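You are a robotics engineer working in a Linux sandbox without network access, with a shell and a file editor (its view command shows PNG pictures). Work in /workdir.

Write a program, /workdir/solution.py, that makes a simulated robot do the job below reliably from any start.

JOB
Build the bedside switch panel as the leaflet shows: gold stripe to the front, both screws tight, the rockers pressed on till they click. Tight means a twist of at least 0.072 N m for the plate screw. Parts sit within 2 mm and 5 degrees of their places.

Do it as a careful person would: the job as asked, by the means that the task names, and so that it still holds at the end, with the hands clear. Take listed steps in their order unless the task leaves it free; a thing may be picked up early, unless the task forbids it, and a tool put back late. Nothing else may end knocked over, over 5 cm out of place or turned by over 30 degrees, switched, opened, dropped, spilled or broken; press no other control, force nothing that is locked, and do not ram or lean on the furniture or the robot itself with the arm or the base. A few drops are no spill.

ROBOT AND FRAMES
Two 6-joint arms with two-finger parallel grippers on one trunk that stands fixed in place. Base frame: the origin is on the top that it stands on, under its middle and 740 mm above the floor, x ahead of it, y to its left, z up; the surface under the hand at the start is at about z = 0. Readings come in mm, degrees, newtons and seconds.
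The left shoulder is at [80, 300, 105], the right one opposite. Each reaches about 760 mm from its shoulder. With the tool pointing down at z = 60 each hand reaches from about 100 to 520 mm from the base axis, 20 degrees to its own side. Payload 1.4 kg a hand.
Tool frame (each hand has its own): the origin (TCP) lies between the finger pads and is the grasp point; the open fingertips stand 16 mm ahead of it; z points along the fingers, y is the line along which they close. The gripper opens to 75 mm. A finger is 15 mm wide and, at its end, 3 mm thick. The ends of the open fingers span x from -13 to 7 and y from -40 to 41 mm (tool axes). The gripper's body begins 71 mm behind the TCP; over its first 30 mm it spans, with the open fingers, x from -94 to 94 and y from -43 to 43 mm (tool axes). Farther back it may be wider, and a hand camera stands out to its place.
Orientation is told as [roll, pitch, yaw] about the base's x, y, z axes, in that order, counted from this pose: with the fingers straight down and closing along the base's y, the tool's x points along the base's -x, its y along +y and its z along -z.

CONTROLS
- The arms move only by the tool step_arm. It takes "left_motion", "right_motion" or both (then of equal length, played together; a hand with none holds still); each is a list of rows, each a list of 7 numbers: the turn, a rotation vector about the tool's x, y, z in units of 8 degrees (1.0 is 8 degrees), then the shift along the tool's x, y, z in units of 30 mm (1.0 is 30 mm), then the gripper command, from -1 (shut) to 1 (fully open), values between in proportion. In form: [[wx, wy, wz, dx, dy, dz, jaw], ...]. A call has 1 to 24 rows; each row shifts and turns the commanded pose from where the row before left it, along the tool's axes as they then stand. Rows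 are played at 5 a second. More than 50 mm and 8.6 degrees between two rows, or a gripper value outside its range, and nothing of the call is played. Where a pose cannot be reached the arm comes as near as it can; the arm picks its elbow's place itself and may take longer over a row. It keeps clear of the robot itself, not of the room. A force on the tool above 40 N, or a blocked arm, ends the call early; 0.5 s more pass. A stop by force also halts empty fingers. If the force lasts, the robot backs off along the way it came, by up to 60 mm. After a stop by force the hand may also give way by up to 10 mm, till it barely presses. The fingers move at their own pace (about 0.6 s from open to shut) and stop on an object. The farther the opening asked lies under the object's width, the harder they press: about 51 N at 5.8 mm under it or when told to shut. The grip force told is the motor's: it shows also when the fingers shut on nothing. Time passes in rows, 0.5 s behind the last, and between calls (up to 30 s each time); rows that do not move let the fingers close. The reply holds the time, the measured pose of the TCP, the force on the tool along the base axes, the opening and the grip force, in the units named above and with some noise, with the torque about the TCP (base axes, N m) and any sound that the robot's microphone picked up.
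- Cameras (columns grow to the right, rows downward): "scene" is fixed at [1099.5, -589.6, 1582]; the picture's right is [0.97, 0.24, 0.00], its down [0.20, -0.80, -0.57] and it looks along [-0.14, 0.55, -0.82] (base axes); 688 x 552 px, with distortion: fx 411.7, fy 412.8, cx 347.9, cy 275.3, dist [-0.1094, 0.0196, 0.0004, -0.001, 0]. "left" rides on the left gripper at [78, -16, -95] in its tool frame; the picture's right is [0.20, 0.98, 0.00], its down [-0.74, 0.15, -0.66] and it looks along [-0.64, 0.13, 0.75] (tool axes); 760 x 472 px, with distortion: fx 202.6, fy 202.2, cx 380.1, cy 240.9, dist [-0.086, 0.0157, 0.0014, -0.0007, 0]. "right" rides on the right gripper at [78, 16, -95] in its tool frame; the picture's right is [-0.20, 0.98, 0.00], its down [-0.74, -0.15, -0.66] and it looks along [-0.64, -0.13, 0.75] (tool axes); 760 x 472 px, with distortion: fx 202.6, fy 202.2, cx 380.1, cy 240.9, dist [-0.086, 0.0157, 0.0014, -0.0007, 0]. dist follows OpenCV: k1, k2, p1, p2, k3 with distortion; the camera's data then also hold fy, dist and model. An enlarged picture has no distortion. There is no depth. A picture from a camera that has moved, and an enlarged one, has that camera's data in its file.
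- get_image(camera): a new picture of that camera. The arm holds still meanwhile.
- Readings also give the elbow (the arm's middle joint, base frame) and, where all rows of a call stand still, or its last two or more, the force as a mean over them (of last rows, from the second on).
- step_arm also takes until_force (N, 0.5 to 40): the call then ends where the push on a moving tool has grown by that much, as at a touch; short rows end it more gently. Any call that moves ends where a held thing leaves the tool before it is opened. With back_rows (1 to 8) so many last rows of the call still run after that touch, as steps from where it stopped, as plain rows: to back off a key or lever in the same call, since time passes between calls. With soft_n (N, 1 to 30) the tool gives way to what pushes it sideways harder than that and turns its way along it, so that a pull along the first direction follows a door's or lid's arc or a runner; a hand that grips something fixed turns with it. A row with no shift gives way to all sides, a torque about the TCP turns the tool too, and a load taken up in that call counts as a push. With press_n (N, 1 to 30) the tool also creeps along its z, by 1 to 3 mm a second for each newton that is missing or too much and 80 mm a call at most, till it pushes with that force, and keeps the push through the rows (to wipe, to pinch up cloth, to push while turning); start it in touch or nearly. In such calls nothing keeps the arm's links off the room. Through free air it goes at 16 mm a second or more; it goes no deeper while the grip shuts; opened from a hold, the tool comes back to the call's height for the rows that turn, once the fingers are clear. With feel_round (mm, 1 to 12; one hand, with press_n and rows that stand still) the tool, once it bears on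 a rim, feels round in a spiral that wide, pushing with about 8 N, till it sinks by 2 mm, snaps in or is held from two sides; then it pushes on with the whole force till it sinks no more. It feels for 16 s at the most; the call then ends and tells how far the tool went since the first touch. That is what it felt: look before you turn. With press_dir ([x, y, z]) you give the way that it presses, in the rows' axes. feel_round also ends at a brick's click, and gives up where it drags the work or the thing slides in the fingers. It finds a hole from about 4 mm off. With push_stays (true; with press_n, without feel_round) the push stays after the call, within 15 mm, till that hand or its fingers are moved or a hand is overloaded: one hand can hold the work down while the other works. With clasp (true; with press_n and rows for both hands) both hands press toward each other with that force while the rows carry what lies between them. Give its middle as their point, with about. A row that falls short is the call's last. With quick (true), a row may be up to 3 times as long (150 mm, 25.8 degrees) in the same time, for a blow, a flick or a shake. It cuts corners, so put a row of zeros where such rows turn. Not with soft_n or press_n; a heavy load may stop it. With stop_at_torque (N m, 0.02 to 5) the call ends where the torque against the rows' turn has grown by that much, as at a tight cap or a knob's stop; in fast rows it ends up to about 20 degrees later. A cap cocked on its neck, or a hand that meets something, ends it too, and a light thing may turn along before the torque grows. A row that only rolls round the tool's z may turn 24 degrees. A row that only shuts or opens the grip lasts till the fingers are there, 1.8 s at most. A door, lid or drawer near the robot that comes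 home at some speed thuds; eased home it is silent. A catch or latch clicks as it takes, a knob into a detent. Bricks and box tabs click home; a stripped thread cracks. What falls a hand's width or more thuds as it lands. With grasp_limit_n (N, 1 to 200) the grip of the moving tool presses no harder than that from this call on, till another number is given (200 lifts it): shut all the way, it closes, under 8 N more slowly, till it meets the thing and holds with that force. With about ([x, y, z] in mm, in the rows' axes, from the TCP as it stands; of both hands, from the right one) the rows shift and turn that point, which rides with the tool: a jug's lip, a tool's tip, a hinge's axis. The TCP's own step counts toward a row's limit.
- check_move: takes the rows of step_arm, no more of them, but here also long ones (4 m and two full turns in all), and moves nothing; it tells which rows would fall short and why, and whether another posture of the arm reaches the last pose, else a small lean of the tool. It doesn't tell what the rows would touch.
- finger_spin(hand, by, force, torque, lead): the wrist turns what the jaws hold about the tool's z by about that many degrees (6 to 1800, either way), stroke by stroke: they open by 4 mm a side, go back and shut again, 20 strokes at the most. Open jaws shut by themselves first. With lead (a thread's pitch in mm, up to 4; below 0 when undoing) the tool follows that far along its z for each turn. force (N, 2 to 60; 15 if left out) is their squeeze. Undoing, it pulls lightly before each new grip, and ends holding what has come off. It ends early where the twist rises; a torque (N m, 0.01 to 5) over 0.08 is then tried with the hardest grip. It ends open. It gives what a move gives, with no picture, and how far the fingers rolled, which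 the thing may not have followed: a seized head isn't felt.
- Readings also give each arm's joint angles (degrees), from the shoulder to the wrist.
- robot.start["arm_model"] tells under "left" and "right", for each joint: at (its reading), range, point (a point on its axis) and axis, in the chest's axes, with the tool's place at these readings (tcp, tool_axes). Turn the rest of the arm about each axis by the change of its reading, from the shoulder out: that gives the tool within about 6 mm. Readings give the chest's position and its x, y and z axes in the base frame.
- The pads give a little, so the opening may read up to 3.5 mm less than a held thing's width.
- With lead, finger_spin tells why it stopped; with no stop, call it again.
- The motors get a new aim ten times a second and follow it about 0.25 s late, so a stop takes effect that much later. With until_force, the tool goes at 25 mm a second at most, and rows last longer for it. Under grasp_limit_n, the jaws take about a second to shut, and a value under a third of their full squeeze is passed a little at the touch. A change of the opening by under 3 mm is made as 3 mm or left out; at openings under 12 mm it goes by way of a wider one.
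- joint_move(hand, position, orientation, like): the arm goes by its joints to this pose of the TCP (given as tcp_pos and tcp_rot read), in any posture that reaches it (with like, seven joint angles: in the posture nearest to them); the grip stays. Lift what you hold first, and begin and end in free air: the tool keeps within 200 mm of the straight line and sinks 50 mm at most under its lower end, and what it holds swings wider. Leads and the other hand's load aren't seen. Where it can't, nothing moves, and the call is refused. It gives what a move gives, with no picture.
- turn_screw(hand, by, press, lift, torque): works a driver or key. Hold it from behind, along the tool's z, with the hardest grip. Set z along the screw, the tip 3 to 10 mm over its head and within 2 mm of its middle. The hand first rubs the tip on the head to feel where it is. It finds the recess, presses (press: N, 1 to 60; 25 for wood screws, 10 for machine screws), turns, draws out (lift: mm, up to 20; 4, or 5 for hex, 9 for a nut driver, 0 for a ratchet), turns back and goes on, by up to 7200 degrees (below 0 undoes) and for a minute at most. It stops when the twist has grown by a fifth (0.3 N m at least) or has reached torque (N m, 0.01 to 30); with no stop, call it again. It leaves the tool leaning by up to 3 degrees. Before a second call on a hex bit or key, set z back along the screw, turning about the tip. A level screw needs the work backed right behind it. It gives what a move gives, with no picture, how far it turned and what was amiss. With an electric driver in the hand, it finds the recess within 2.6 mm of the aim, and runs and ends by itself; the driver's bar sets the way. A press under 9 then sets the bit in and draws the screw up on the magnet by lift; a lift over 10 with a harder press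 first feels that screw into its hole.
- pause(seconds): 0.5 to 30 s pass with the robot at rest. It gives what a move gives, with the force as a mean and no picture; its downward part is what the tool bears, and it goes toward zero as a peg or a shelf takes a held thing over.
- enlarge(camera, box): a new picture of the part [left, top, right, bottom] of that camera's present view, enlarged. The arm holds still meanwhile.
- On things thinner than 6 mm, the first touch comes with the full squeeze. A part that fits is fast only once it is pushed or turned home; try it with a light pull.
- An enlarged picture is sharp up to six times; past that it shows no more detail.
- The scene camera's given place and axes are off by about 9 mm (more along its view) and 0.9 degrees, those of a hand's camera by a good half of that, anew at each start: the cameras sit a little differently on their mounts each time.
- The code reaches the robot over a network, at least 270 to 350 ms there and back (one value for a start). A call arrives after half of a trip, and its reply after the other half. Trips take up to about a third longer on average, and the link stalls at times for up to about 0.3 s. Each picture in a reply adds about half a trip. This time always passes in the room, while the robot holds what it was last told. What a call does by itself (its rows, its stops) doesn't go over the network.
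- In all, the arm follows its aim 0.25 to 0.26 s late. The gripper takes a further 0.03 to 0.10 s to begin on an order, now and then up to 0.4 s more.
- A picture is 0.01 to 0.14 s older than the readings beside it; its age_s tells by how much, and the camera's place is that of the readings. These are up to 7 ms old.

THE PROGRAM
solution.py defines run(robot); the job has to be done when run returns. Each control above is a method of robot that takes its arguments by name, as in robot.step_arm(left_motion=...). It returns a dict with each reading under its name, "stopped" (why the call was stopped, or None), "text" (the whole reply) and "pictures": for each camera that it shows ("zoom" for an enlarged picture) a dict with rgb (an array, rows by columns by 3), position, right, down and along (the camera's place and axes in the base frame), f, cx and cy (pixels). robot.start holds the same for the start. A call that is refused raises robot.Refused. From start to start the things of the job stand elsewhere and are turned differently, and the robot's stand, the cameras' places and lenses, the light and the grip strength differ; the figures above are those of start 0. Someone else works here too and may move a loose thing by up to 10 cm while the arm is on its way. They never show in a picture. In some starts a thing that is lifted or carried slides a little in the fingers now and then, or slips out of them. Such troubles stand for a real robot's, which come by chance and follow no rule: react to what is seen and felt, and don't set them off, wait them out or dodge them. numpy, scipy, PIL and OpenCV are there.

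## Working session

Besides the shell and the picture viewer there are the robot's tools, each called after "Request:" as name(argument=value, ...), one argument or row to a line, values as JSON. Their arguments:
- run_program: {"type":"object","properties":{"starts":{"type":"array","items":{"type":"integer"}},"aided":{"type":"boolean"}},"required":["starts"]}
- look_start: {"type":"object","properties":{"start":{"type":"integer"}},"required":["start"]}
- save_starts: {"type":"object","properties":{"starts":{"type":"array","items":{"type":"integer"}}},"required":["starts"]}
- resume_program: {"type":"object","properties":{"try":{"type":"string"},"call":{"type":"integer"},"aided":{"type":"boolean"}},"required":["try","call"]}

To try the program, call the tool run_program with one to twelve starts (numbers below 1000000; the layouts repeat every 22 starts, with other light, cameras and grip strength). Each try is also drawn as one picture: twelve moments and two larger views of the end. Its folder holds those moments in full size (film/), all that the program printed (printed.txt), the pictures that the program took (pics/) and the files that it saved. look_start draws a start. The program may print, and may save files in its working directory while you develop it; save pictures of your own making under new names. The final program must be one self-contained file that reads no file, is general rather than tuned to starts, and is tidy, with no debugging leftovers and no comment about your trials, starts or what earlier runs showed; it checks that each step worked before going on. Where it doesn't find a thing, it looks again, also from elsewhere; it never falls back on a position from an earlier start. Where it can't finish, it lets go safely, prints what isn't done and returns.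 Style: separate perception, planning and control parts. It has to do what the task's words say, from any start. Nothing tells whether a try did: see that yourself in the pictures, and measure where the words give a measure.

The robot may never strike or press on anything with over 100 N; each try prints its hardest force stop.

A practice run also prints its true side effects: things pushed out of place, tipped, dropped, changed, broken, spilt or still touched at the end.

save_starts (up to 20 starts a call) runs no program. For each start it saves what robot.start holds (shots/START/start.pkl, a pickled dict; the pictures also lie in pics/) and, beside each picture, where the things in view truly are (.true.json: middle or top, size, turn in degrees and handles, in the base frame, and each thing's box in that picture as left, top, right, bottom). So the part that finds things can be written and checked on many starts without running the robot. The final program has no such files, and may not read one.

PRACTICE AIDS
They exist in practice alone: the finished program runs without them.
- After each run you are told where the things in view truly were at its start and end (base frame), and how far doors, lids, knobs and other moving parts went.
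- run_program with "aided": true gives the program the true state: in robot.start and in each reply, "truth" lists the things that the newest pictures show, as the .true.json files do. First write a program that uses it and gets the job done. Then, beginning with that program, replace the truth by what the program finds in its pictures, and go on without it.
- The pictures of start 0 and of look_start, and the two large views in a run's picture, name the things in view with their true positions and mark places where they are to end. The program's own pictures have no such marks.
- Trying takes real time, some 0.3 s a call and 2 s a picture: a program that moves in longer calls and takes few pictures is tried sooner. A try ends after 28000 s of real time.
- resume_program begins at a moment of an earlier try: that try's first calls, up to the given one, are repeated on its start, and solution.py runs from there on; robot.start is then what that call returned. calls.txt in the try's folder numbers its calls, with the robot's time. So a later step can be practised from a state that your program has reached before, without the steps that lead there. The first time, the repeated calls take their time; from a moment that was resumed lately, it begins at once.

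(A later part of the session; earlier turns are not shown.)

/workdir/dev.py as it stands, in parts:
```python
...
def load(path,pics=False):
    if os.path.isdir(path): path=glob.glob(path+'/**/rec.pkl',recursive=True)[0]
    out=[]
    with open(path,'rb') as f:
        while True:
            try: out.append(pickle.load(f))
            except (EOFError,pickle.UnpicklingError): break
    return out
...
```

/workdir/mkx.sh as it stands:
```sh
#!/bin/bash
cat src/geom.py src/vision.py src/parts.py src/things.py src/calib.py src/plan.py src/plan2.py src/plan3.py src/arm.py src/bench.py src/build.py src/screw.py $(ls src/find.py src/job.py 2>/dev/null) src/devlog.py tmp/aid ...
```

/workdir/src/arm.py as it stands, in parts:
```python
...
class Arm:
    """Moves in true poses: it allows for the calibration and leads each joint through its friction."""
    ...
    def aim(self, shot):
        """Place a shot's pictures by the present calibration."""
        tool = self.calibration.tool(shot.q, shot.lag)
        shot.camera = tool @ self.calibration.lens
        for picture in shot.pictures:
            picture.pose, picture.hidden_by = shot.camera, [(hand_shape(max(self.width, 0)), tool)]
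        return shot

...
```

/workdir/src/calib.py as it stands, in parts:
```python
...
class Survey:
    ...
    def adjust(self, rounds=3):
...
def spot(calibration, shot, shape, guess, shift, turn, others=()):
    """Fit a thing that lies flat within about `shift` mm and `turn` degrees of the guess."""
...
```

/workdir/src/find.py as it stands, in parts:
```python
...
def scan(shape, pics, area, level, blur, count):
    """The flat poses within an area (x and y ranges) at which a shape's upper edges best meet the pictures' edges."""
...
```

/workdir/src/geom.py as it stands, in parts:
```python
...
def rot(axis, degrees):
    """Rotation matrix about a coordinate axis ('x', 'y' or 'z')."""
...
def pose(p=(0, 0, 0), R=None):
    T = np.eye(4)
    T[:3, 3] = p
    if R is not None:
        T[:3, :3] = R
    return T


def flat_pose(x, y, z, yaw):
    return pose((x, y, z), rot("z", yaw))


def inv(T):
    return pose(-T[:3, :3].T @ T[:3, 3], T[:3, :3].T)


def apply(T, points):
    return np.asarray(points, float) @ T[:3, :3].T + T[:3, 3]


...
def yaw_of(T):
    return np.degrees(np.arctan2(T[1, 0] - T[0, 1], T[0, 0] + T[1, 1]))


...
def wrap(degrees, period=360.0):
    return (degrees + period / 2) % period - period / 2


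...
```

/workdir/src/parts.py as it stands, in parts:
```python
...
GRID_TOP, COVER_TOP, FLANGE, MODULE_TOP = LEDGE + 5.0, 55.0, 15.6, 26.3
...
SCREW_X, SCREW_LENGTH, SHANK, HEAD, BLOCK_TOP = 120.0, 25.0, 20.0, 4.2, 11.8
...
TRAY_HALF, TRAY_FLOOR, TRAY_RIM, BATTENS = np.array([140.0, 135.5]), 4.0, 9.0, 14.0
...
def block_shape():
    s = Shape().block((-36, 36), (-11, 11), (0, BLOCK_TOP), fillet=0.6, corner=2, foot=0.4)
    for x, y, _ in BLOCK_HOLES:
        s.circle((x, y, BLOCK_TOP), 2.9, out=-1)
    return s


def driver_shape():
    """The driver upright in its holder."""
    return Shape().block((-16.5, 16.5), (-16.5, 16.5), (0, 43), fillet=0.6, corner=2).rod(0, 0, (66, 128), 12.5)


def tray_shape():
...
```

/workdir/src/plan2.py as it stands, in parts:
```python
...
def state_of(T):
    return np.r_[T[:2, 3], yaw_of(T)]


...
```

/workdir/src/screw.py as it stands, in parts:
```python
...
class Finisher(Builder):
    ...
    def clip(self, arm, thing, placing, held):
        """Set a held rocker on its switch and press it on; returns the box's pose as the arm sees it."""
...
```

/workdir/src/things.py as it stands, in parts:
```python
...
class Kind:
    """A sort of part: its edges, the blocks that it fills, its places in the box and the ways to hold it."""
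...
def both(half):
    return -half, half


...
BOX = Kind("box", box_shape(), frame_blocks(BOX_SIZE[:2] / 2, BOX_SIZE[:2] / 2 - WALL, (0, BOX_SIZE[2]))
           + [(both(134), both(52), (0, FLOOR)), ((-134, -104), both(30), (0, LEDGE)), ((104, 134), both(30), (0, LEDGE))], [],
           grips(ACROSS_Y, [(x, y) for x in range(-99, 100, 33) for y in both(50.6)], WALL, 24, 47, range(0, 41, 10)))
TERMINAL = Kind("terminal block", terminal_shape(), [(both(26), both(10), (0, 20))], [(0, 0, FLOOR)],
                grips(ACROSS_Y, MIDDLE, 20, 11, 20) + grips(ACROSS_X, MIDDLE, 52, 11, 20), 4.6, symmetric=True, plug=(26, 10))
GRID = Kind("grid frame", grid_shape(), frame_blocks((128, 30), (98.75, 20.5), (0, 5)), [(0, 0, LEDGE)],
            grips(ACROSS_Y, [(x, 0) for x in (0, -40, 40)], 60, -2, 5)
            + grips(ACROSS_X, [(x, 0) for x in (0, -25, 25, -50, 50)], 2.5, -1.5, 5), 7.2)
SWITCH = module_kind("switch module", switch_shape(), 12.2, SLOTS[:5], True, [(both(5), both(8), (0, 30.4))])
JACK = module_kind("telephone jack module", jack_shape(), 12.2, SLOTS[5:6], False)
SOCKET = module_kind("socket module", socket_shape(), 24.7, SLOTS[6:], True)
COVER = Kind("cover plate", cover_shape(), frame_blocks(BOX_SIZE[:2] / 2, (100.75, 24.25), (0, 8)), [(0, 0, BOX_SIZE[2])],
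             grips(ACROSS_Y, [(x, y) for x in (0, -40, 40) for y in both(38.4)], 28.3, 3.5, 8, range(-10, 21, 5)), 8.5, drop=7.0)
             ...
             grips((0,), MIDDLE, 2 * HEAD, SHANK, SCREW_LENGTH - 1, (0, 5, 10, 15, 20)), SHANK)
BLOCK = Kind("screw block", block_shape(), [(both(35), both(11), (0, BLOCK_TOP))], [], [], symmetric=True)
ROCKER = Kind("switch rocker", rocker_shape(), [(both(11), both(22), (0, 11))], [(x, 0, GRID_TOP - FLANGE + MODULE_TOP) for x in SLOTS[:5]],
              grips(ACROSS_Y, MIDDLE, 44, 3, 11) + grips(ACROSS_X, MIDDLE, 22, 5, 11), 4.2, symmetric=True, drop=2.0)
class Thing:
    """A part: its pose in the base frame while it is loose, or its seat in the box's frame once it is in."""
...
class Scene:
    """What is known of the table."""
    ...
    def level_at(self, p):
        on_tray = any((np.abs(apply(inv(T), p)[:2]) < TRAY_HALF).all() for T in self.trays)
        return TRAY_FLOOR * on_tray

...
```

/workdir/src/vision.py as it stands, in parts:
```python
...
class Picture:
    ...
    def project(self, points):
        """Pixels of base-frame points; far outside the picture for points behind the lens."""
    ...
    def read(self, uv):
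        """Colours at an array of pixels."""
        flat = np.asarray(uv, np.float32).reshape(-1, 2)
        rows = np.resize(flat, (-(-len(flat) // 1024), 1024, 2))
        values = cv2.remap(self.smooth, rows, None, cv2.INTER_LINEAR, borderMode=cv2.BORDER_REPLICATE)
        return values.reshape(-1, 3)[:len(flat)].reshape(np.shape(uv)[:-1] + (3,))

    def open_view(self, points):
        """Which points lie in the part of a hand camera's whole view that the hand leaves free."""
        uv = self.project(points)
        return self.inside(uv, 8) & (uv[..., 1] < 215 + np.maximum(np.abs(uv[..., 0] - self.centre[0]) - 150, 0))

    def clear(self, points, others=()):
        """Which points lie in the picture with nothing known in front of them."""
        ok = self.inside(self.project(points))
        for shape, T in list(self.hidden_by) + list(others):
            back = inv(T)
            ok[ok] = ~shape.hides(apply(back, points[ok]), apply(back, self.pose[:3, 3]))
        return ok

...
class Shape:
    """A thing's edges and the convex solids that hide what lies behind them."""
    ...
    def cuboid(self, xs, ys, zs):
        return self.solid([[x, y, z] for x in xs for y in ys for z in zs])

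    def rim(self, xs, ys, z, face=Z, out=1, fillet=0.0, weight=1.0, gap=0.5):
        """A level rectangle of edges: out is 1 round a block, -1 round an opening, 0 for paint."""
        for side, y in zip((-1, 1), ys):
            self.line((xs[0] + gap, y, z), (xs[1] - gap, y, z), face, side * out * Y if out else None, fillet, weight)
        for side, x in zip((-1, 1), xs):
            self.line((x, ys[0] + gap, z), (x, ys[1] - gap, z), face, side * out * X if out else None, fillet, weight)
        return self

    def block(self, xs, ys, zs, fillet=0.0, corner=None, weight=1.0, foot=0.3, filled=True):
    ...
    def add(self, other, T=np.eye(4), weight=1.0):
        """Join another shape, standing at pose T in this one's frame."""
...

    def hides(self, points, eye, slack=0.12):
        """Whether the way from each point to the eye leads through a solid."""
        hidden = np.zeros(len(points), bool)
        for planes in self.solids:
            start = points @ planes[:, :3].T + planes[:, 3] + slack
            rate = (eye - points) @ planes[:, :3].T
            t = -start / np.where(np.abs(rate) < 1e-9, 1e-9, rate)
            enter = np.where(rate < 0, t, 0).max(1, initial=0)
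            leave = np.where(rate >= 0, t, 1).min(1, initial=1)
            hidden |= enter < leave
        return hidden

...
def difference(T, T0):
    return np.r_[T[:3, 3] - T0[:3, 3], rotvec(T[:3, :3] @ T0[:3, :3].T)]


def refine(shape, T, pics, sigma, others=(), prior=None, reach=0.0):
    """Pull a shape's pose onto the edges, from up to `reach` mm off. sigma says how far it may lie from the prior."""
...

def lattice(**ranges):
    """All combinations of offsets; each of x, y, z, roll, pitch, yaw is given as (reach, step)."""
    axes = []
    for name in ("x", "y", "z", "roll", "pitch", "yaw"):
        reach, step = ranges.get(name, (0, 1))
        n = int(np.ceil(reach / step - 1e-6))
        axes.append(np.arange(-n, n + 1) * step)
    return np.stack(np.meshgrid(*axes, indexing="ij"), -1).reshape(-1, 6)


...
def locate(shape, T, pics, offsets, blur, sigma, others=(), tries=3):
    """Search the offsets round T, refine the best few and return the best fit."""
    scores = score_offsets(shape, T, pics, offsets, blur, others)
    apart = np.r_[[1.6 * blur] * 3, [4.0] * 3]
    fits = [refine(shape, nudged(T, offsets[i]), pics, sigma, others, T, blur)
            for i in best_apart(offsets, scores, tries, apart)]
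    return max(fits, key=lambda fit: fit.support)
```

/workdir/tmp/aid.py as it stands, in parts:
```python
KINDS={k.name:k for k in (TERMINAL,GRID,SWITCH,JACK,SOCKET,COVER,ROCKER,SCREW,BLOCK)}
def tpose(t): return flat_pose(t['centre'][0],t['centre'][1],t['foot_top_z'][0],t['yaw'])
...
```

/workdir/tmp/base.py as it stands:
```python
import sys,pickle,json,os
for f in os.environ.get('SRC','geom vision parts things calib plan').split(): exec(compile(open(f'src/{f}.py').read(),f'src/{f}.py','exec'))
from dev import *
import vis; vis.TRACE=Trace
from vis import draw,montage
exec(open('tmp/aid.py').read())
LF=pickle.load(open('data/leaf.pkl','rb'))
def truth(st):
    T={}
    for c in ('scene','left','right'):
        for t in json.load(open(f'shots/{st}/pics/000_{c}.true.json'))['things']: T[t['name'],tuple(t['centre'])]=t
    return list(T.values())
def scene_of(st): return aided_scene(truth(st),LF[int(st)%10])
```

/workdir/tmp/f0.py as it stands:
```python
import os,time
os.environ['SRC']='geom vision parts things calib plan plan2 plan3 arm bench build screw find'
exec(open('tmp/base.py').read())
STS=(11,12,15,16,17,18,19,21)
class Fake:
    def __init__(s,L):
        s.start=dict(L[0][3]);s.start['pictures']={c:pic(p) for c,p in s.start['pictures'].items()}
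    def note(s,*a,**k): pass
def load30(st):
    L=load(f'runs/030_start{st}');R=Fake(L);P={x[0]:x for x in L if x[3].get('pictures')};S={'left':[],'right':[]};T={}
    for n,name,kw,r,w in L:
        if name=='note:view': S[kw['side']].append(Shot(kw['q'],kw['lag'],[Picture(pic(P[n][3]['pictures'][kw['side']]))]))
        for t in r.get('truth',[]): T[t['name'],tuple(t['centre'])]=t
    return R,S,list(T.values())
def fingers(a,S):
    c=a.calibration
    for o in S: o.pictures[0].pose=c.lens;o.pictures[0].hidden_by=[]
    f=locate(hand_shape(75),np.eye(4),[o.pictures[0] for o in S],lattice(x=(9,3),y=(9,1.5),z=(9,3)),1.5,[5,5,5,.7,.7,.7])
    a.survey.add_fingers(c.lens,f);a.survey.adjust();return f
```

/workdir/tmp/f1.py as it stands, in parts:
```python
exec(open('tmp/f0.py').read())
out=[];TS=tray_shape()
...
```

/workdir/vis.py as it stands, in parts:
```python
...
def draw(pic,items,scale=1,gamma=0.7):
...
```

```bash
cd /workdir; cat >> tmp/f0.py <<'E'
def calibrated(st):
    R,S,T=load30(st);A={};TS=tray_shape()
    for side in S:
        a=A[side]=Arm(R,side);f=fingers(a,S[side]);o=a.aim(S[side][2]);sg=a.kinematics.sign
        G=scan(BOX.shape,o.pictures,((380,620),(-140,140)),0,5,1)[0]
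        b=locate(BOX.shape,G,o.pictures,lattice(x=(9,3),y=(9,3),z=(16,4),yaw=(3,1.5),roll=(3,3),pitch=(3,3)),2.5,[20]*3+[5]*3)
        a.survey.add('box',0,o,b);a.survey.adjust()
        G=scan(TS,[a.aim(o).pictures[0] for o in S[side]],((400,560),(sg*220,sg*420)),0,5,1)[0];G=G@pose(R=rot('z',90*round(wrap(90-yaw_of(G))/90)))
        for i in (3,0,1):
            o=a.aim(S[side][i]);g=spot(a.calibration,o,TS,a.survey.places.get('tray',G),6,2);a.survey.add('tray',0,o,g);a.survey.adjust()
        for o in S[side]: a.aim(o)
    return R,S,T,A
E
cat > tmp/f2b.py <<'E'
exec(open('tmp/f0.py').read())
import collections
PAINT={SWITCH:[(0,y,30.5) for y in(-3,0,3)],JACK:[(x,y,26.3) for x in(-5,5) for y in(-15,15)],SOCKET:[(x,y,26.3) for x in(-5,5) for y in(-12,12)],ROCKER:[(x,y,11) for x in(-4,4) for y in(-12,0,12)],TERMINAL:[(x,y,20) for x in(-15,-5,5,15) for y in(-5,5)],
GRID:[(x,y,5) for x in(-110,-60,0,60,110) for y in(-25,25)],COVER:[(x,y,8) for x in(-110,-60,0,60,110) for y in(-31,31)]}
COL=collections.defaultdict(list)
for st in STS:
    R,S,T,A=calibrated(st);line=f'{st}'
    for kind,side,lev in ((SWITCH,'left',4),(JACK,'left',4),(SOCKET,'left',4),(ROCKER,'left',4),(BLOCK,'left',4),(TERMINAL,'right',4),(GRID,'right',14),(COVER,'right',14)):
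        P=[o.pictures[0] for o in S[side]];sg=A[side].kinematics.sign;t0=time.time()
        C=scan(kind.shape,P,((340,650),(sg*110,sg*520)),lev,4 if kind in(GRID,COVER) else 2,40)
        TT=[tpose(t) for t in T if t['name']==kind.name] or [flat_pose(375,350-50*(st==17),4,90)]
        ranks=[next((i for i,G in enumerate(C) if np.linalg.norm(G[:2,3]-t[:2,3])<9 and abs(wrap(yaw_of(G)-yaw_of(t),180))<12),-1) for t in TT]
        line+=f' {kind.name.split()[-1][:3]}{ranks}'.replace(', ',',')
        for r in ranks:
            if r>=0 and kind in PAINT:
                pts=apply(C[r],PAINT[kind])
                c=[np.median(p.read(p.project(pts)),0) for p in P if p.open_view(pts).all()]
                COL[kind.name].append(np.median(c,0))
    print(line,round(time.time()-t0,1))
    P=[o.pictures[0] for o in S['left']]
    for nm,pl in (('tray',[apply(A['left'].survey.places['tray'],[(y,x,4)]) for x in(30,40,-50) for y in(-100,-50,0,50,100)]),('table',[np.array([[x,y,0.]]) for x in (300,640) for y in (250,300,400)])):
        for pts in pl:
            c=[np.median(p.read(p.project(pts)),0) for p in P if p.open_view(pts).all()]
            if c: COL[nm].append(np.median(c,0))
for k,v in COL.items():
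    v=np.array(v)+4;f=np.c_[np.log(v[:,0]/v[:,1]),np.log(v[:,2]/v[:,1]),v.mean(1)]
    print(k[:14].ljust(14),*[np.percentile(f[:,i],[0,10,50,90,100]).round(2 if i<2 else 0) for i in range(3)])
E
./py tmp/f2b.py
```

```text
11 mod[2,0,4,3,5] mod[0] mod[0] roc[0,3,1,4,2] blo[0] blo[0] fra[0] pla[0] 0.2
12 mod[2,0,5,4,3] mod[1] mod[0] roc[2,4,0,3,1] blo[0] blo[0] fra[0] pla[0] 0.2
15 mod[3,0,2,5,4] mod[0] mod[0] roc[4,1,0,2,3] blo[0] blo[0] fra[0] pla[0] 0.2
16 mod[1,0,3,4,12] mod[1] mod[0] roc[4,0,2,3,1] blo[0] blo[0] fra[0] pla[0] 0.2
17 mod[5,3,0,2,6] mod[0] mod[0] roc[3,2,1,0,4] blo[0] blo[0] fra[0] pla[0] 0.2
18 mod[2,5,4,3,1] mod[0] mod[0] roc[2,1,3,4,0] blo[0] blo[0] fra[0] pla[0] 0.2
19 mod[3,5,1,4,2] mod[0] mod[0] roc[1,4,0,3,2] blo[0] blo[-1] fra[0] pla[0] 0.2
21 mod[2,1,3,4,6] mod[0] mod[0] roc[0,3,1,2,4] blo[0] blo[0] fra[0] pla[0] 0.2
switch module  [0.79 0.84 0.96 1.15 1.3 ] [-0.3  -0.25 -0.17 -0.13 -0.1 ] [ 80.  89. 116. 141. 156.]
telephone jack [-0.32 -0.31 -0.28 -0.24 -0.23] [0.26 0.26 0.3  0.32 0.34] [129. 131. 144. 166. 173.]
socket module  [-0.01 -0.    0.02  0.04  0.04] [-0.13 -0.13 -0.11 -0.03 -0.02] [206. 207. 229. 245. 257.]
switch rocker  [-0.01 -0.01  0.01  0.03  0.05] [-0.13 -0.12 -0.07 -0.01  0.  ] [192. 214. 233. 258. 259.]
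terminal block [0.27 0.3  0.48 0.51 0.51] [-0.74 -0.7  -0.53 -0.46 -0.45] [144. 148. 162. 189. 194.]
grid frame     [-0.34 -0.33 -0.28 -0.24 -0.23] [-0.42 -0.42 -0.38 -0.33 -0.32] [117. 119. 123. 145. 176.]
cover plate    [-0.05 -0.04  0.    0.04  0.08] [-0.18 -0.17 -0.1  -0.07 -0.06] [42. 50. 65. 85. 89.]
tray           [-0.2  -0.19 -0.15 -0.11 -0.07] [-0.02  0.03  0.05  0.09  0.13] [ 85. 129. 144. 169. 183.]
table          [0.02 0.03 0.06 0.11 0.12] [-0.2  -0.2  -0.18 -0.13 -0.12] [148. 152. 172. 205. 213.]
```

```bash
cd /workdir; cat > tmp/y9.py <<'E'
exec(open('tmp/f0.py').read())
import collections
C=collections.defaultdict(list);PK=collections.defaultdict(list)
for st in (0,1,2,3,4,5,7,9):
    L=load(f'runs/028_start{st}')
    for n,name,kw,r,w in L:
        if name=='note:check' and kw['kind']!='screw':
            d=difference(kw['fit'],kw['guess']);C[kw['kind']].append((np.hypot(*d[:2]),d[2],np.hypot(*d[3:5]),kw['support'],kw['amount']))
        if name in('note:sight','note:held','note:seat'): PK[name[5:],kw['kind']].append(kw['support'])
for k,v in C.items():
    v=np.array(v);print(k[:12],len(v),'xy',v[:,0].max().round(1),'z',np.percentile(v[:,1],[0,50,100]).round(1),'tilt',v[:,2].max().round(1),'sup',np.percentile(v[:,3],[0,25,50,100]).round(2),v[:,4].min().round())
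for k,v in sorted(PK.items()): print(k[0],k[1][:14],len(v),np.sort(v)[:4].round(2),np.median(v).round(2))
E
./py tmp/y9.py
```

```text
terminal blo 8 xy 5.2 z [-2.5  0.6  0.8] tilt 0.4 sup [0.41 0.51 0.54 0.58] 293.0
grid frame 8 xy 1.4 z [-0.2  0.   0.5] tilt 0.1 sup [0.71 0.71 0.72 0.78] 405.0
switch modul 40 xy 9.3 z [-1.3 -0.1  2.4] tilt 0.2 sup [0.29 0.41 0.59 0.74] 160.0
telephone ja 8 xy 8.3 z [-1.2 -0.4  0.2] tilt 0.1 sup [0.3  0.35 0.36 0.78] 179.0
socket modul 8 xy 7.0 z [-1.3 -0.5  2.3] tilt 0.2 sup [0.41 0.46 0.7  0.77] 224.0
cover plate 8 xy 3.0 z [-0.4  0.   0.6] tilt 0.2 sup [0.68 0.69 0.69 0.75] 209.0
switch rocke 19 xy 9.8 z [-0.6  0.3  1.5] tilt 0.1 sup [0.33 0.43 0.46 0.77] 107.0
held cover plate 24 [0.69 0.7  0.76 0.76] 0.79
held grid frame 24 [0.68 0.7  0.7  0.7 ] 0.72
held screw 56 [0.41 0.44 0.51 0.52] 0.7
held socket module 38 [0.45 0.45 0.47 0.5 ] 0.6
held switch module 140 [0.38 0.41 0.41 0.42] 0.57
held switch rocker 131 [0.48 0.48 0.5  0.52] 0.71
held telephone jack 28 [0.45 0.46 0.48 0.48] 0.58
held terminal block 33 [0.35 0.37 0.39 0.4 ] 0.53
seat cover plate 16 [0.69 0.69 0.71 0.71] 0.74
seat grid frame 16 [0.65 0.66 0.67 0.67] 0.73
seat screw 146 [0.63 0.66 0.66 0.66] 0.76
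seat socket module 26 [0.5  0.51 0.52 0.53] 0.57
seat switch module 84 [0.46 0.47 0.48 0.48] 0.6
seat switch rocker 101 [0.52 0.55 0.56 0.56] 0.62
seat telephone jack 17 [0.46 0.5  0.5  0.51] 0.56
seat terminal block 24 [0.63 0.64 0.64 0.64] 0.67
sight cover plate 8 [0.78 0.78 0.78 0.79] 0.79
sight grid frame 8 [0.62 0.62 0.65 0.66] 0.67
sight screw 37 [0.07 0.07 0.07 0.09] 0.18
sight screw block 37 [0.37 0.37 0.38 0.38] 0.41
sight socket module 12 [0.58 0.59 0.61 0.63] 0.66
sight switch module 60 [0.11 0.42 0.44 0.44] 0.54
sight switch rocker 31 [0.09 0.49 0.56 0.56] 0.64
sight telephone jack 11 [0.47 0.55 0.56 0.56] 0.6
sight terminal block 9 [0.51 0.59 0.6  0.6 ] 0.61
```

```bash
cd /workdir; python3 - <<'E'
p='src/things.py';s=open(p).read()
s=s.replace('''BLOCK = Kind("screw block", block_shape(), [(both(35), both(11), (0, BLOCK_TOP))], [], [], symmetric=True)
''','''BLOCK = Kind("screw block", block_shape(), [(both(36), both(11), (0, BLOCK_TOP))], [], [], symmetric=True)
DRIVER = Kind("screwdriver", driver_shape(), [(both(17), both(17), (0, 44)), (both(15), both(15), (0, 135))], [], [], symmetric=True)
''')
open(p,'w').write(s)
p='src/vision.py';s=open(p).read()
s=s.replace('''    def hides(self, points, eye, slack=0.12):''','''    def lopsided(self):
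        """The shape with only those edges that a half turn does not bring onto others."""
        middles = (self.edges[:, 0:3] + self.edges[:, 3:6]) / 2
        apart = np.linalg.norm(middles[:, None] - middles * (-1, -1, 1), axis=2).min(1)
        shape = Shape().add(self)
        shape.edges = self.edges[apart > 0.1]
        return shape

    def hides(self, points, eye, slack=0.12):''')
s=s.replace('''def lattice(**ranges):''','''def support_at(shape, T, pics, others=()):
    """The share of a shape's edges that the pictures show with it at just this pose."""
    return refine(shape, T, pics, [0.02] * 3 + [0.01] * 3, others).support


def lattice(**ranges):''')
open(p,'w').write(s)
E
cat >> src/find.py <<'E'


RED, BLUE, WHITE, ORANGE, GREEN, WOOD = (0.55, -0.17), (-0.28, 0.3), (0.02, -0.09), (0.46, -0.52), (-0.28, -0.38), (0.3, -0.42)
PAINT = {SWITCH: (RED, (0,), (-3, 0, 3), 30.5), JACK: (BLUE, both(5), both(15), MODULE_TOP),
         SOCKET: (WHITE, both(5), both(12), MODULE_TOP), ROCKER: (WHITE, both(4), (-12, 0, 12), 11),
         TERMINAL: (ORANGE, (-15, -5, 5, 15), both(5), 20), GRID: (GREEN, (-110, -50, 50, 110), both(25), 5),
         COVER: (WHITE, (-110, -50, 50, 110), both(31), 8), BLOCK: (WOOD, (-8, 0, 8), both(4), BLOCK_TOP),
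         DRIVER: (RED, both(3), both(3), 110)}


def off_colour(kind, T, pics):
    """How far the hue (red and blue against green, as logarithms) of a thing at T lies from that of its kind."""
    hue, xs, ys, z = PAINT[kind]
    points = apply(T, [(x, y, z) for x in xs for y in ys])
    colours = [pic.read(pic.project(points)) for pic in pics if pic.clear(points).all()]
    if not colours:
        return 1.0
    red, green, blue = np.median(np.vstack(colours), 0) + 4
    return np.linalg.norm(np.clip(np.log([red / green, blue / green]), -0.55, 0.55) - hue)


def overlap(a, b):
    """Whether two loose things stand in one another's place."""
    return any((np.abs(apply(inv(one.pose), other.pose[:3, 3])[:2]) < one.kind.high[:2] + other.kind.high[:2].min() - 4).all()
               for one, other in ((a, b), (b, a)))


def search(kind, count, pics, area, scene, known):
    """Up to `count` loose things of a kind in an area, clear of the known ones; their front may be either side."""
    rise, blur = (BATTENS / TRAY_FLOOR, 4) if kind in (GRID, COVER) else (1, 2)
    fits = []
    for T in scan(kind.shape, pics, area, rise * TRAY_FLOOR, blur, 3 * count + 6):
        T[2, 3] = rise * scene.level_at(T[:3, 3])
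        if off_colour(kind, T, pics) < 0.35 and not any(overlap(Thing(kind, T), other) for other in known):
            fit = locate(kind.shape, T, pics, lattice(x=(blur + 1, 1.5), y=(blur + 1, 1.5), yaw=(12 / blur, 6 / blur)), 1.5, [4, 4, 1, 0.2, 0.2, 6], tries=1)
            merit = fit.support - 1.5 * max(off_colour(kind, fit.pose, pics) - 0.15, 0)
            MERITS.append((kind, merit, fit, off_colour(kind, fit.pose, pics))) #dev
            if merit > 0.36 and fit.amount > 10:
                fits.append((merit, flat_pose(*fit.pose[:2, 3], T[2, 3], yaw_of(fit.pose))))
    found = []
    for _, T in sorted(fits, key=lambda item: -item[0]):
        if len(found) < count and not any(overlap(Thing(kind, T), other) for other in found):
            found.append(Thing(kind, T))
    return found
MERITS = [] #dev
E
cat > tmp/f3.py <<'E'
exec(open('tmp/f0.py').read())
import collections
M=collections.defaultdict(lambda:([],[]));ER=collections.defaultdict(list)
for st in STS:
    R,S,T,A=calibrated(st);sc=Scene();sc.trays=[A[s].survey.places['tray'] for s in A];t0=time.time();known=[];line=''
    for kind,side,count in ((SWITCH,'left',5),(JACK,'left',1),(SOCKET,'left',1),(DRIVER,'left',1),(BLOCK,'left',1),(ROCKER,'left',5),(GRID,'right',1),(COVER,'right',1),(TERMINAL,'right',1)):
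        P=[o.pictures[0] for o in S[side]];sg=A[side].kinematics.sign;MERITS.clear()
        F=search(kind,count,P,((220,660),(sg*60,sg*560)),sc,known);known+=F
        TT=[tpose(t) for t in T if t['name']==kind.name] or [flat_pose(375,(350 if kind is BLOCK else 421)-50*(st==17),4,90)]
        for k,m,f,oc in MERITS:
            d=min(np.linalg.norm(f.pose[:2,3]-t[:2,3]) for t in TT);M[kind.name][int(d>22)].append((round(m,2),round(oc,2))) if d<5 or d>22 else 0
        for t in TT:
            d=[np.r_[state_of(f.pose)[:2]-t[:2,3],wrap(yaw_of(f.pose)-yaw_of(t),90 if kind is DRIVER else 180)] for f in F];e=min(d,key=lambda e:np.hypot(*e[:2])) if d else np.full(3,99.)
            ER[kind.name].append(e)
            if np.abs(e).max()>5: line+=f' {kind.name}{state_of(t).round()}{e.round()}'
    print(st,round(time.time()-t0),line)
for k in M: print(k[:12],'true',sorted(M[k][0])[:3],max(o for _,o in M[k][0]) if M[k][0] else 0,'false',sorted(M[k][1])[-3:],'err',np.median(ER[k],0).round(1),np.abs(ER[k]).max(0).round(1))
E
./py tmp/f3.py | sed 's/np.float64//g'
```

```text
11 6  screwdriver[375. 421.  90.][99. 99. 99.]
12 5  screwdriver[375. 421.  90.][99. 99. 99.]
15 5  screwdriver[375. 421.  90.][99. 99. 99.] terminal block[ 580. -314.   83.][ 1. -6. -0.]
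16 5  switch module[462. 487.  71.][123. -78. -84.] screwdriver[375. 421.  90.][99. 99. 99.]
17 5  terminal block[ 586. -342.   87.][ 2. -6. -0.]
18 5  switch module[608. 485. -72.][ 5. -0.  0.] screwdriver[375. 421.  90.][99. 99. 99.]
19 5  switch module[563. 315.  90.][ 7. -1. -0.] screwdriver[375. 421.  90.][99. 99. 99.] grid frame[ 509. -301.   92.][-1. -6. -2.] terminal block[ 574. -299.   92.][ 0. -8. -2.]
21 5  screwdriver[375. 421.  90.][99. 99. 99.]
switch modul true [((0.43), (0.02)), ((0.47), (0.05)), ((0.49), (0.01))] 0.15 false [((0.19), (0.36))] err [1.1 0.3 0.3] [122.8  77.6  83.8]
telephone ja true [((0.48), (0.03)), ((0.49), (0.07)), ((0.5), (0.03))] 0.09 false [((0.13), (0.31)), ((0.26), (0.21))] err [-0.9  0.1 -0.7] [1.9 2.8 2.1]
socket modul true [((0.54), (0.03)), ((0.57), (0.06)), ((0.58), (0.03))] 0.08 false [((0.51), (0.06)), ((0.51), (0.07)), ((0.53), (0.09))] err [-1.  -0.4 -0.3] [1.8 1.2 1. ]
screw block true [((0.62), (0.04)), ((0.63), (0.1)), ((0.65), (0.09))] 0.11 false [((0.39), (0.19)), ((0.4), (0.2)), ((0.41), (0.22))] err [-0.8  1.  -0.2] [2.  2.4 0.8]
switch rocke true [((0.56), (0.03)), ((0.6), (0.03)), ((0.61), (0.01))] 0.09 false [((0.43), (0.06)), ((0.43), (0.13)), ((0.44), (0.07))] err [ 0.   0.7 -0.1] [2.5 3.  1.5]
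grid frame true [((0.5), (0.02)), ((0.54), (0.03)), ((0.56), (0.03))] 0.08 false [((0.53), (0.07)), ((0.53), (0.1)), ((0.55), (0.09))] err [ 1.2 -1.1  0.4] [2.3 5.9 2.1]
cover plate true [((0.51), (0.06)), ((0.52), (0.02)), ((0.53), (0.03))] 0.11 false [((0.5), (0.03)), ((0.52), (0.08)), ((0.53), (0.07))] err [ 0.1 -0.6  0.4] [1.  3.1 2.1]
terminal blo true [((0.61), (0.09)), ((0.64), (0.13)), ((0.65), (0.13))] 0.16 false [((-0.0), (0.35)), ((0.01), (0.36))] err [1.4 0.5 0.4] [2.7 8.3 1.9]
screwdriver true [((0.51), (0.14))] 0.14 false [] err [99. 99. 99.] [99. 99. 99.]
```

```bash
cd /workdir; cat > tmp/f4.py <<'E'
exec(open('tmp/f0.py').read())
def ts(v):
    x,y,h,f,w=v
    s=Shape().block((-x,x),(-y,y),(0,h),fillet=f,corner=9,foot=1,filled=False)
    s.rim((w-x,x-w),(w-y,y-w),h,out=-1,weight=.3,gap=8)
    for k in(-1,1): s.cuboid((-x,x),(k*y,k*(y-w)),(0,h)).cuboid((k*x,k*(x-w)),(-y,y),(0,h))
    return s
D={'left':[],'right':[]}
for st in STS:
    R,S,T,A=calibrated(st)
    for side,a in A.items():
        tray=a.survey.places['tray'];a.survey.sightings=[s for s in a.survey.sightings if s[0]!='tray'];del a.survey.places['tray']
        things=[(i,BOX if t['name']=='wall box' else KINDS[t['name']],tpose(t)) for i,t in enumerate(T) if t['name'] in KINDS and t['centre'][1]*a.kinematics.sign>100]
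        for rep in range(2):
          for i,k,G in things:
            for o in S[side]:
                a.aim(o)
                if o.pictures[0].open_view(apply(G,k.corners)).mean()>.7:
                    f=spot(a.calibration,o,k.shape,G,3,2)
                    if f.support>.5 and rep==(k not in(GRID,COVER,SOCKET,ROCKER)): a.survey.add(i,G[2,3],o,f);a.survey.adjust()
        for o in S[side]: a.aim(o)
        D[side].append(([S[side][i].pictures[0] for i in(0,1,3)],tray))
        e=np.array([state_of(a.survey.places[i])-state_of(G) for i,k,G in things if i in a.survey.places]);print(st,side,np.abs(e).max(0).round(1),end=' | ')
print()
for side in D:
    def score(v): s=ts(v);return np.mean([refine(s,G,P,[5,5,.5,.1,.1,2],reach=5).support for P,G in D[side]])
    v=np.array([140,135.5,9,1.5,4]);best=score(v);print(side,best)
    for step in(2,1,.5):
        for i in range(5):
            for sg in(1,-1):
                while True:
                    u=v.copy();u[i]+=sg*step*(1 if i<2 else .5);s=score(u)
                    if s<=best: break
                    v,best=u,s
        print(v,round(best,3))
    P,G=D[side][5];f=refine(ts(v),G,P,[5,5,.5,.1,.1,2],reach=5)
    cv2.imwrite(f'tmp/t_{side}.png',draw(P[2],[(ts(v),f.pose)],scale=2)[:520,400:1150])
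cv2.imwrite('tmp/m1.png',np.hstack([cv2.imread(f'tmp/t_{s}.png') for s in D]))
E
./py tmp/f4.py
```

```text
11 left [1.9 2.7 0.5] | 11 right [0.3 1.6 0.3] | 12 left [2.9 2.  1.1] | 12 right [0.6 0.8 0.3] | 15 left [3.1 2.  0.6] | 15 right [0.5 5.3 1.4] | 16 left [0.9 2.3 0.5] | 16 right [0.7 1.4 0.3] | 17 left [1.9 1.8 0.3] | 17 right [1.1 1.7 0.3] | 18 left [3.7 1.7 0.5] | 18 right [1.4 2.4 0.2] | 19 left [2.2 4.1 0.5] | 19 right [1.3 5.9 1.2] | 21 left [1.4 3.8 0.6] | 21 right [0.5 1.  0.4] | 
left 0.6057866946928068
[140.  135.5   8.    0.5   6. ] 0.638
[140.  135.5   8.    0.    5.5] 0.647
[139.5  135.     7.5   -0.25   5.25] 0.654
right 0.5407840623198633Traceback (most recent call last):
  File "/workdir/tmp/f4.py", line 32, in <module>
    u=v.copy();u[i]+=sg*step*(1 if i<2 else .5);s=score(u)
                                                  ~~~~~^^^
  File "/workdir/tmp/f4.py", line 26, in score
    def score(v): s=ts(v);return np.mean([refine(s,G,P,[5,5,.5,.1,.1,2],reach=5).support for P,G in D[side]])
                    ~~^^^
  File "/workdir/tmp/f4.py", line 6, in ts
    for k in(-1,1): s.cuboid((-x,x),(k*y,k*(y-w)),(0,h)).cuboid((k*x,k*(x-w)),(-y,y),(0,h))
                    ~~~~~~~~^^^^^^^^^^^^^^^^^^^^^^^^^^^^
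  File "src/vision.py", line 113, in cuboid
    return self.solid([[x, y, z] for x in xs for y in ys for z in zs])
           ~~~~~~~~~~^^^^^^^^^^^^^^^^^^^^^^^^^^^^^^^^^^^^^^^^^^^^^^^^^
  File "src/vision.py", line 107, in solid
    planes = np.unique(ConvexHull(points).equations.round(5), axis=0)
                       ~~~~~~~~~~^^^^^^^^
  File "scipy/spatial/_qhull.pyx", line 2492, in scipy.spatial._qhull.ConvexHull.__init__
  File "scipy/spatial/_qhull.pyx", line 356, in scipy.spatial._qhull._Qhull.__init__
scipy.spatial._qhull.QhullError: QH6154 Qhull precision error: Initial simplex is flat (facet 1 is coplanar with the interior point)

While executing:  | qhull i Qt
Options selected for Qhull 2020.2.r 2020/08/31:
  run-id 557992325  incidence  Qtriangulate  _pre-merge  _zero-centrum
  _max-width 2.8e+02  Error-roundoff 1.9e-13  _one-merge 1.4e-12
  _near-inside 6.8e-12  Visible-distance 3.9e-13  U-max-coplanar 3.9e-13
  Width-outside 7.8e-13  _wide-facet 2.3e-12  _maxoutside 1.6e-12

precision problems (corrected unless 'Q0' or an error)
      2 degenerate hyperplanes recomputed with gaussian elimination
      2 nearly singular or axis-parallel hyperplanes
      2 zero divisors during back substitute
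      3 zero divisors during gaussian elimination

The input to qhull appears to be less than 3 dimensional, or a
computation has overflowed.

Qhull could not construct a clearly convex simplex from points:
- p2(v4): -1.4e+02 -1.3e+02     0
- p1(v3): -1.4e+02 -1.3e+02    10
- p4(v2): 1.4e+02 -1.3e+02     0
- p0(v1): -1.4e+02 -1.3e+02     0

The center point is coplanar with a facet, or a vertex is coplanar
with a neighboring facet.  The maximum round off error for
computing distances is 1.9e-13.  The center point, facets and distances
to the center point are as follows:

center point      -70   -133.5      2.5

facet p1 p4 p0 distance=    0
facet p2 p4 p0 distance=    0
facet p2 p1 p0 distance=  -70
facet p2 p1 p4 distance=    0

These points either have a maximum or minimum x-coordinate, or
they maximize the determinant for k coordinates.  Trial points
are first selected from points that maximize a coordinate.

The min and max coordinates for each dimension are:
  0:      -140       140  difference=  280
  1:    -133.5  -2.225e-308  difference= 133.5
  2:         0        10  difference=   10

If the input should be full dimensional, you have several options that
may determine an initial simplex:
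  - use 'QJ'  to joggle the input and make it full dimensional
  - use 'QbB' to scale the points to the unit cube
  - use 'QR0' to randomly rotate the input for different maximum points
  - use 'Qs'  to search all points for the initial simplex
  - use 'En'  to specify a maximum roundoff error less than 1.9e-13.
  - trace execution with 'T3' to see the determinant for each point.

If the input is lower dimensional:
  - use 'QJ' to joggle the input and make it full dimensional
  - use 'Qbk:0Bk:0' to delete coordinate k from the input.  You should
    pick the coordinate with the least range.  The hull will have the
    correct topology.
  - determine the flat containing the points, rotate the points
    into a coordinate plane, and delete the other coordinates.
  - add one or more points to make the input full dimensional.
```

View /workdir/tmp/m1.png

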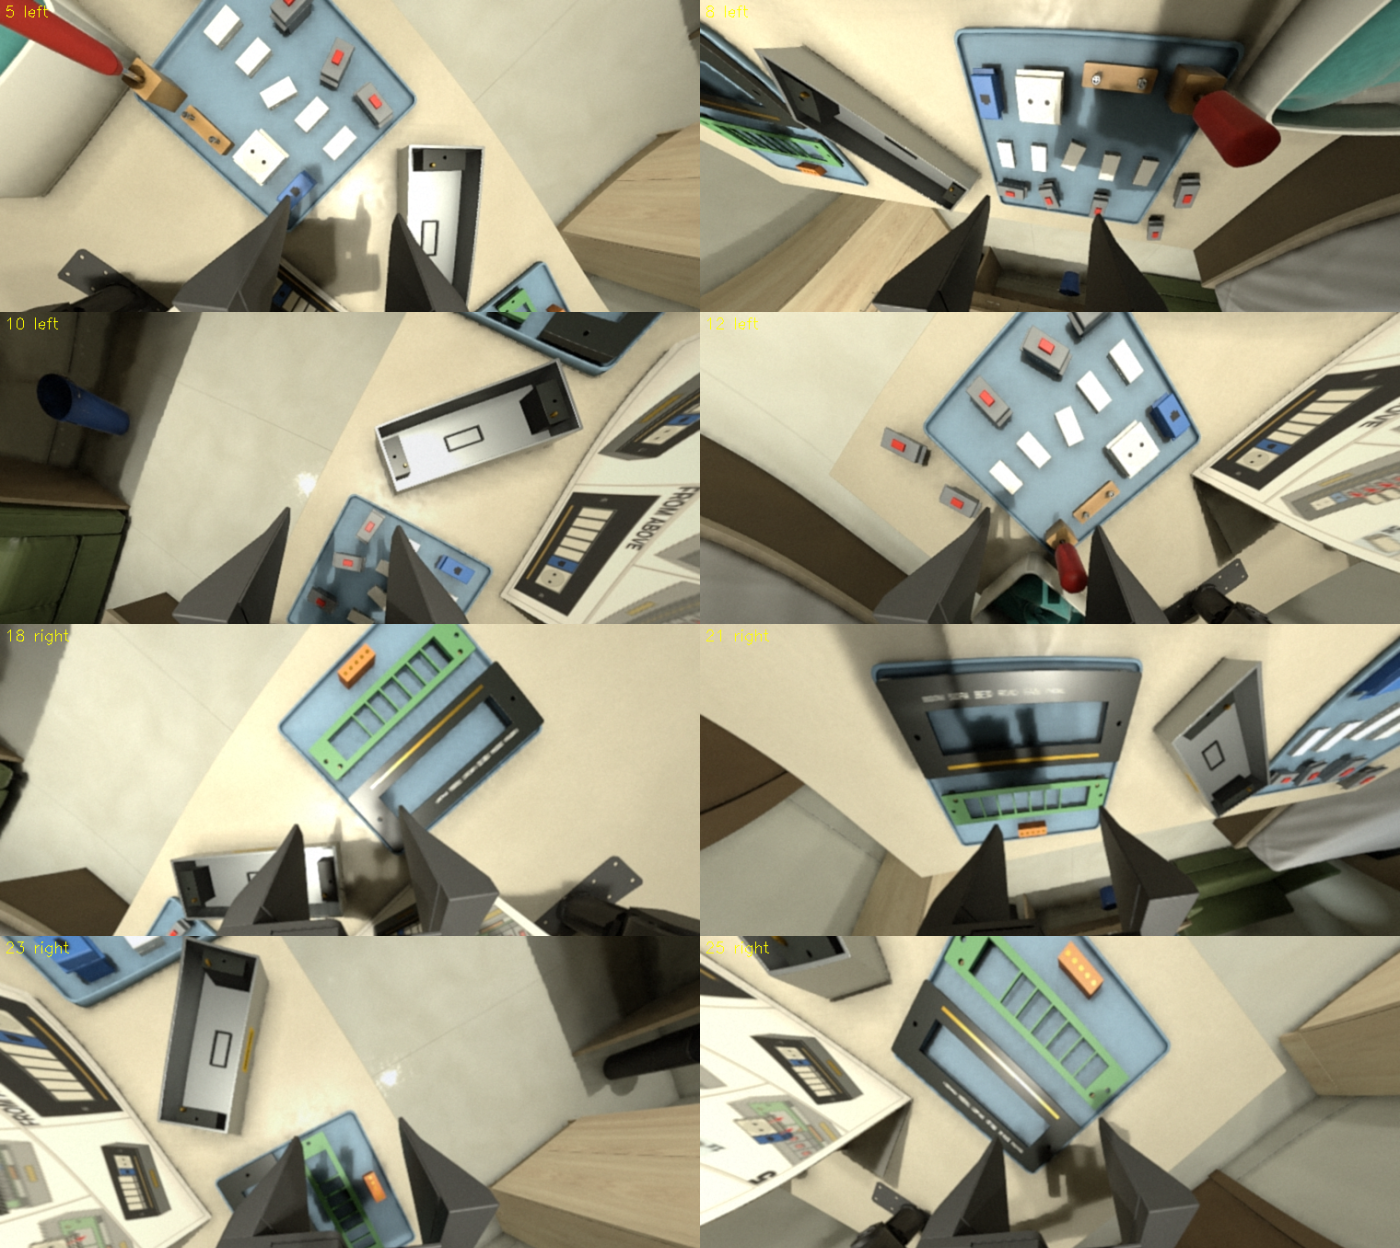

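```bash
cd /workdir; python3 - <<'E'
s=open('tmp/f4.py').read()
s=s[:s.index("for side in D:\n    def score")]+'''
for side in D:
    for hx in (138,140,142,144,146):
        print(side,hx,[round(float(np.mean([refine(ts((hx,hy,8,.5,5)),G,P,[5,5,.5,.1,.1,2],reach=5).support for P,G in D[side]])),2) for hy in (131,133,135,137,139)])
'''
s=s.replace("print(st,side,np.abs(e).max(0).round(1),end=' | ')","0")
open('tmp/f4.py','w').write(s)
E
./py tmp/f4.py 2>&1 | tail -12
```

```text
left 138 [0.56, 0.57, 0.59, 0.53, 0.48]
left 140 [0.56, 0.6, 0.64, 0.61, 0.56]
left 142 [0.5, 0.53, 0.58, 0.55, 0.51]
left 144 [0.46, 0.47, 0.52, 0.48, 0.44]
left 146 [0.44, 0.48, 0.53, 0.45, 0.42]
right 138 [0.51, 0.55, 0.52, 0.48, 0.43]
right 140 [0.53, 0.56, 0.55, 0.5, 0.46]
right 142 [0.52, 0.54, 0.53, 0.48, 0.43]
right 144 [0.48, 0.5, 0.5, 0.46, 0.42]
right 146 [0.44, 0.46, 0.46, 0.41, 0.36]
```

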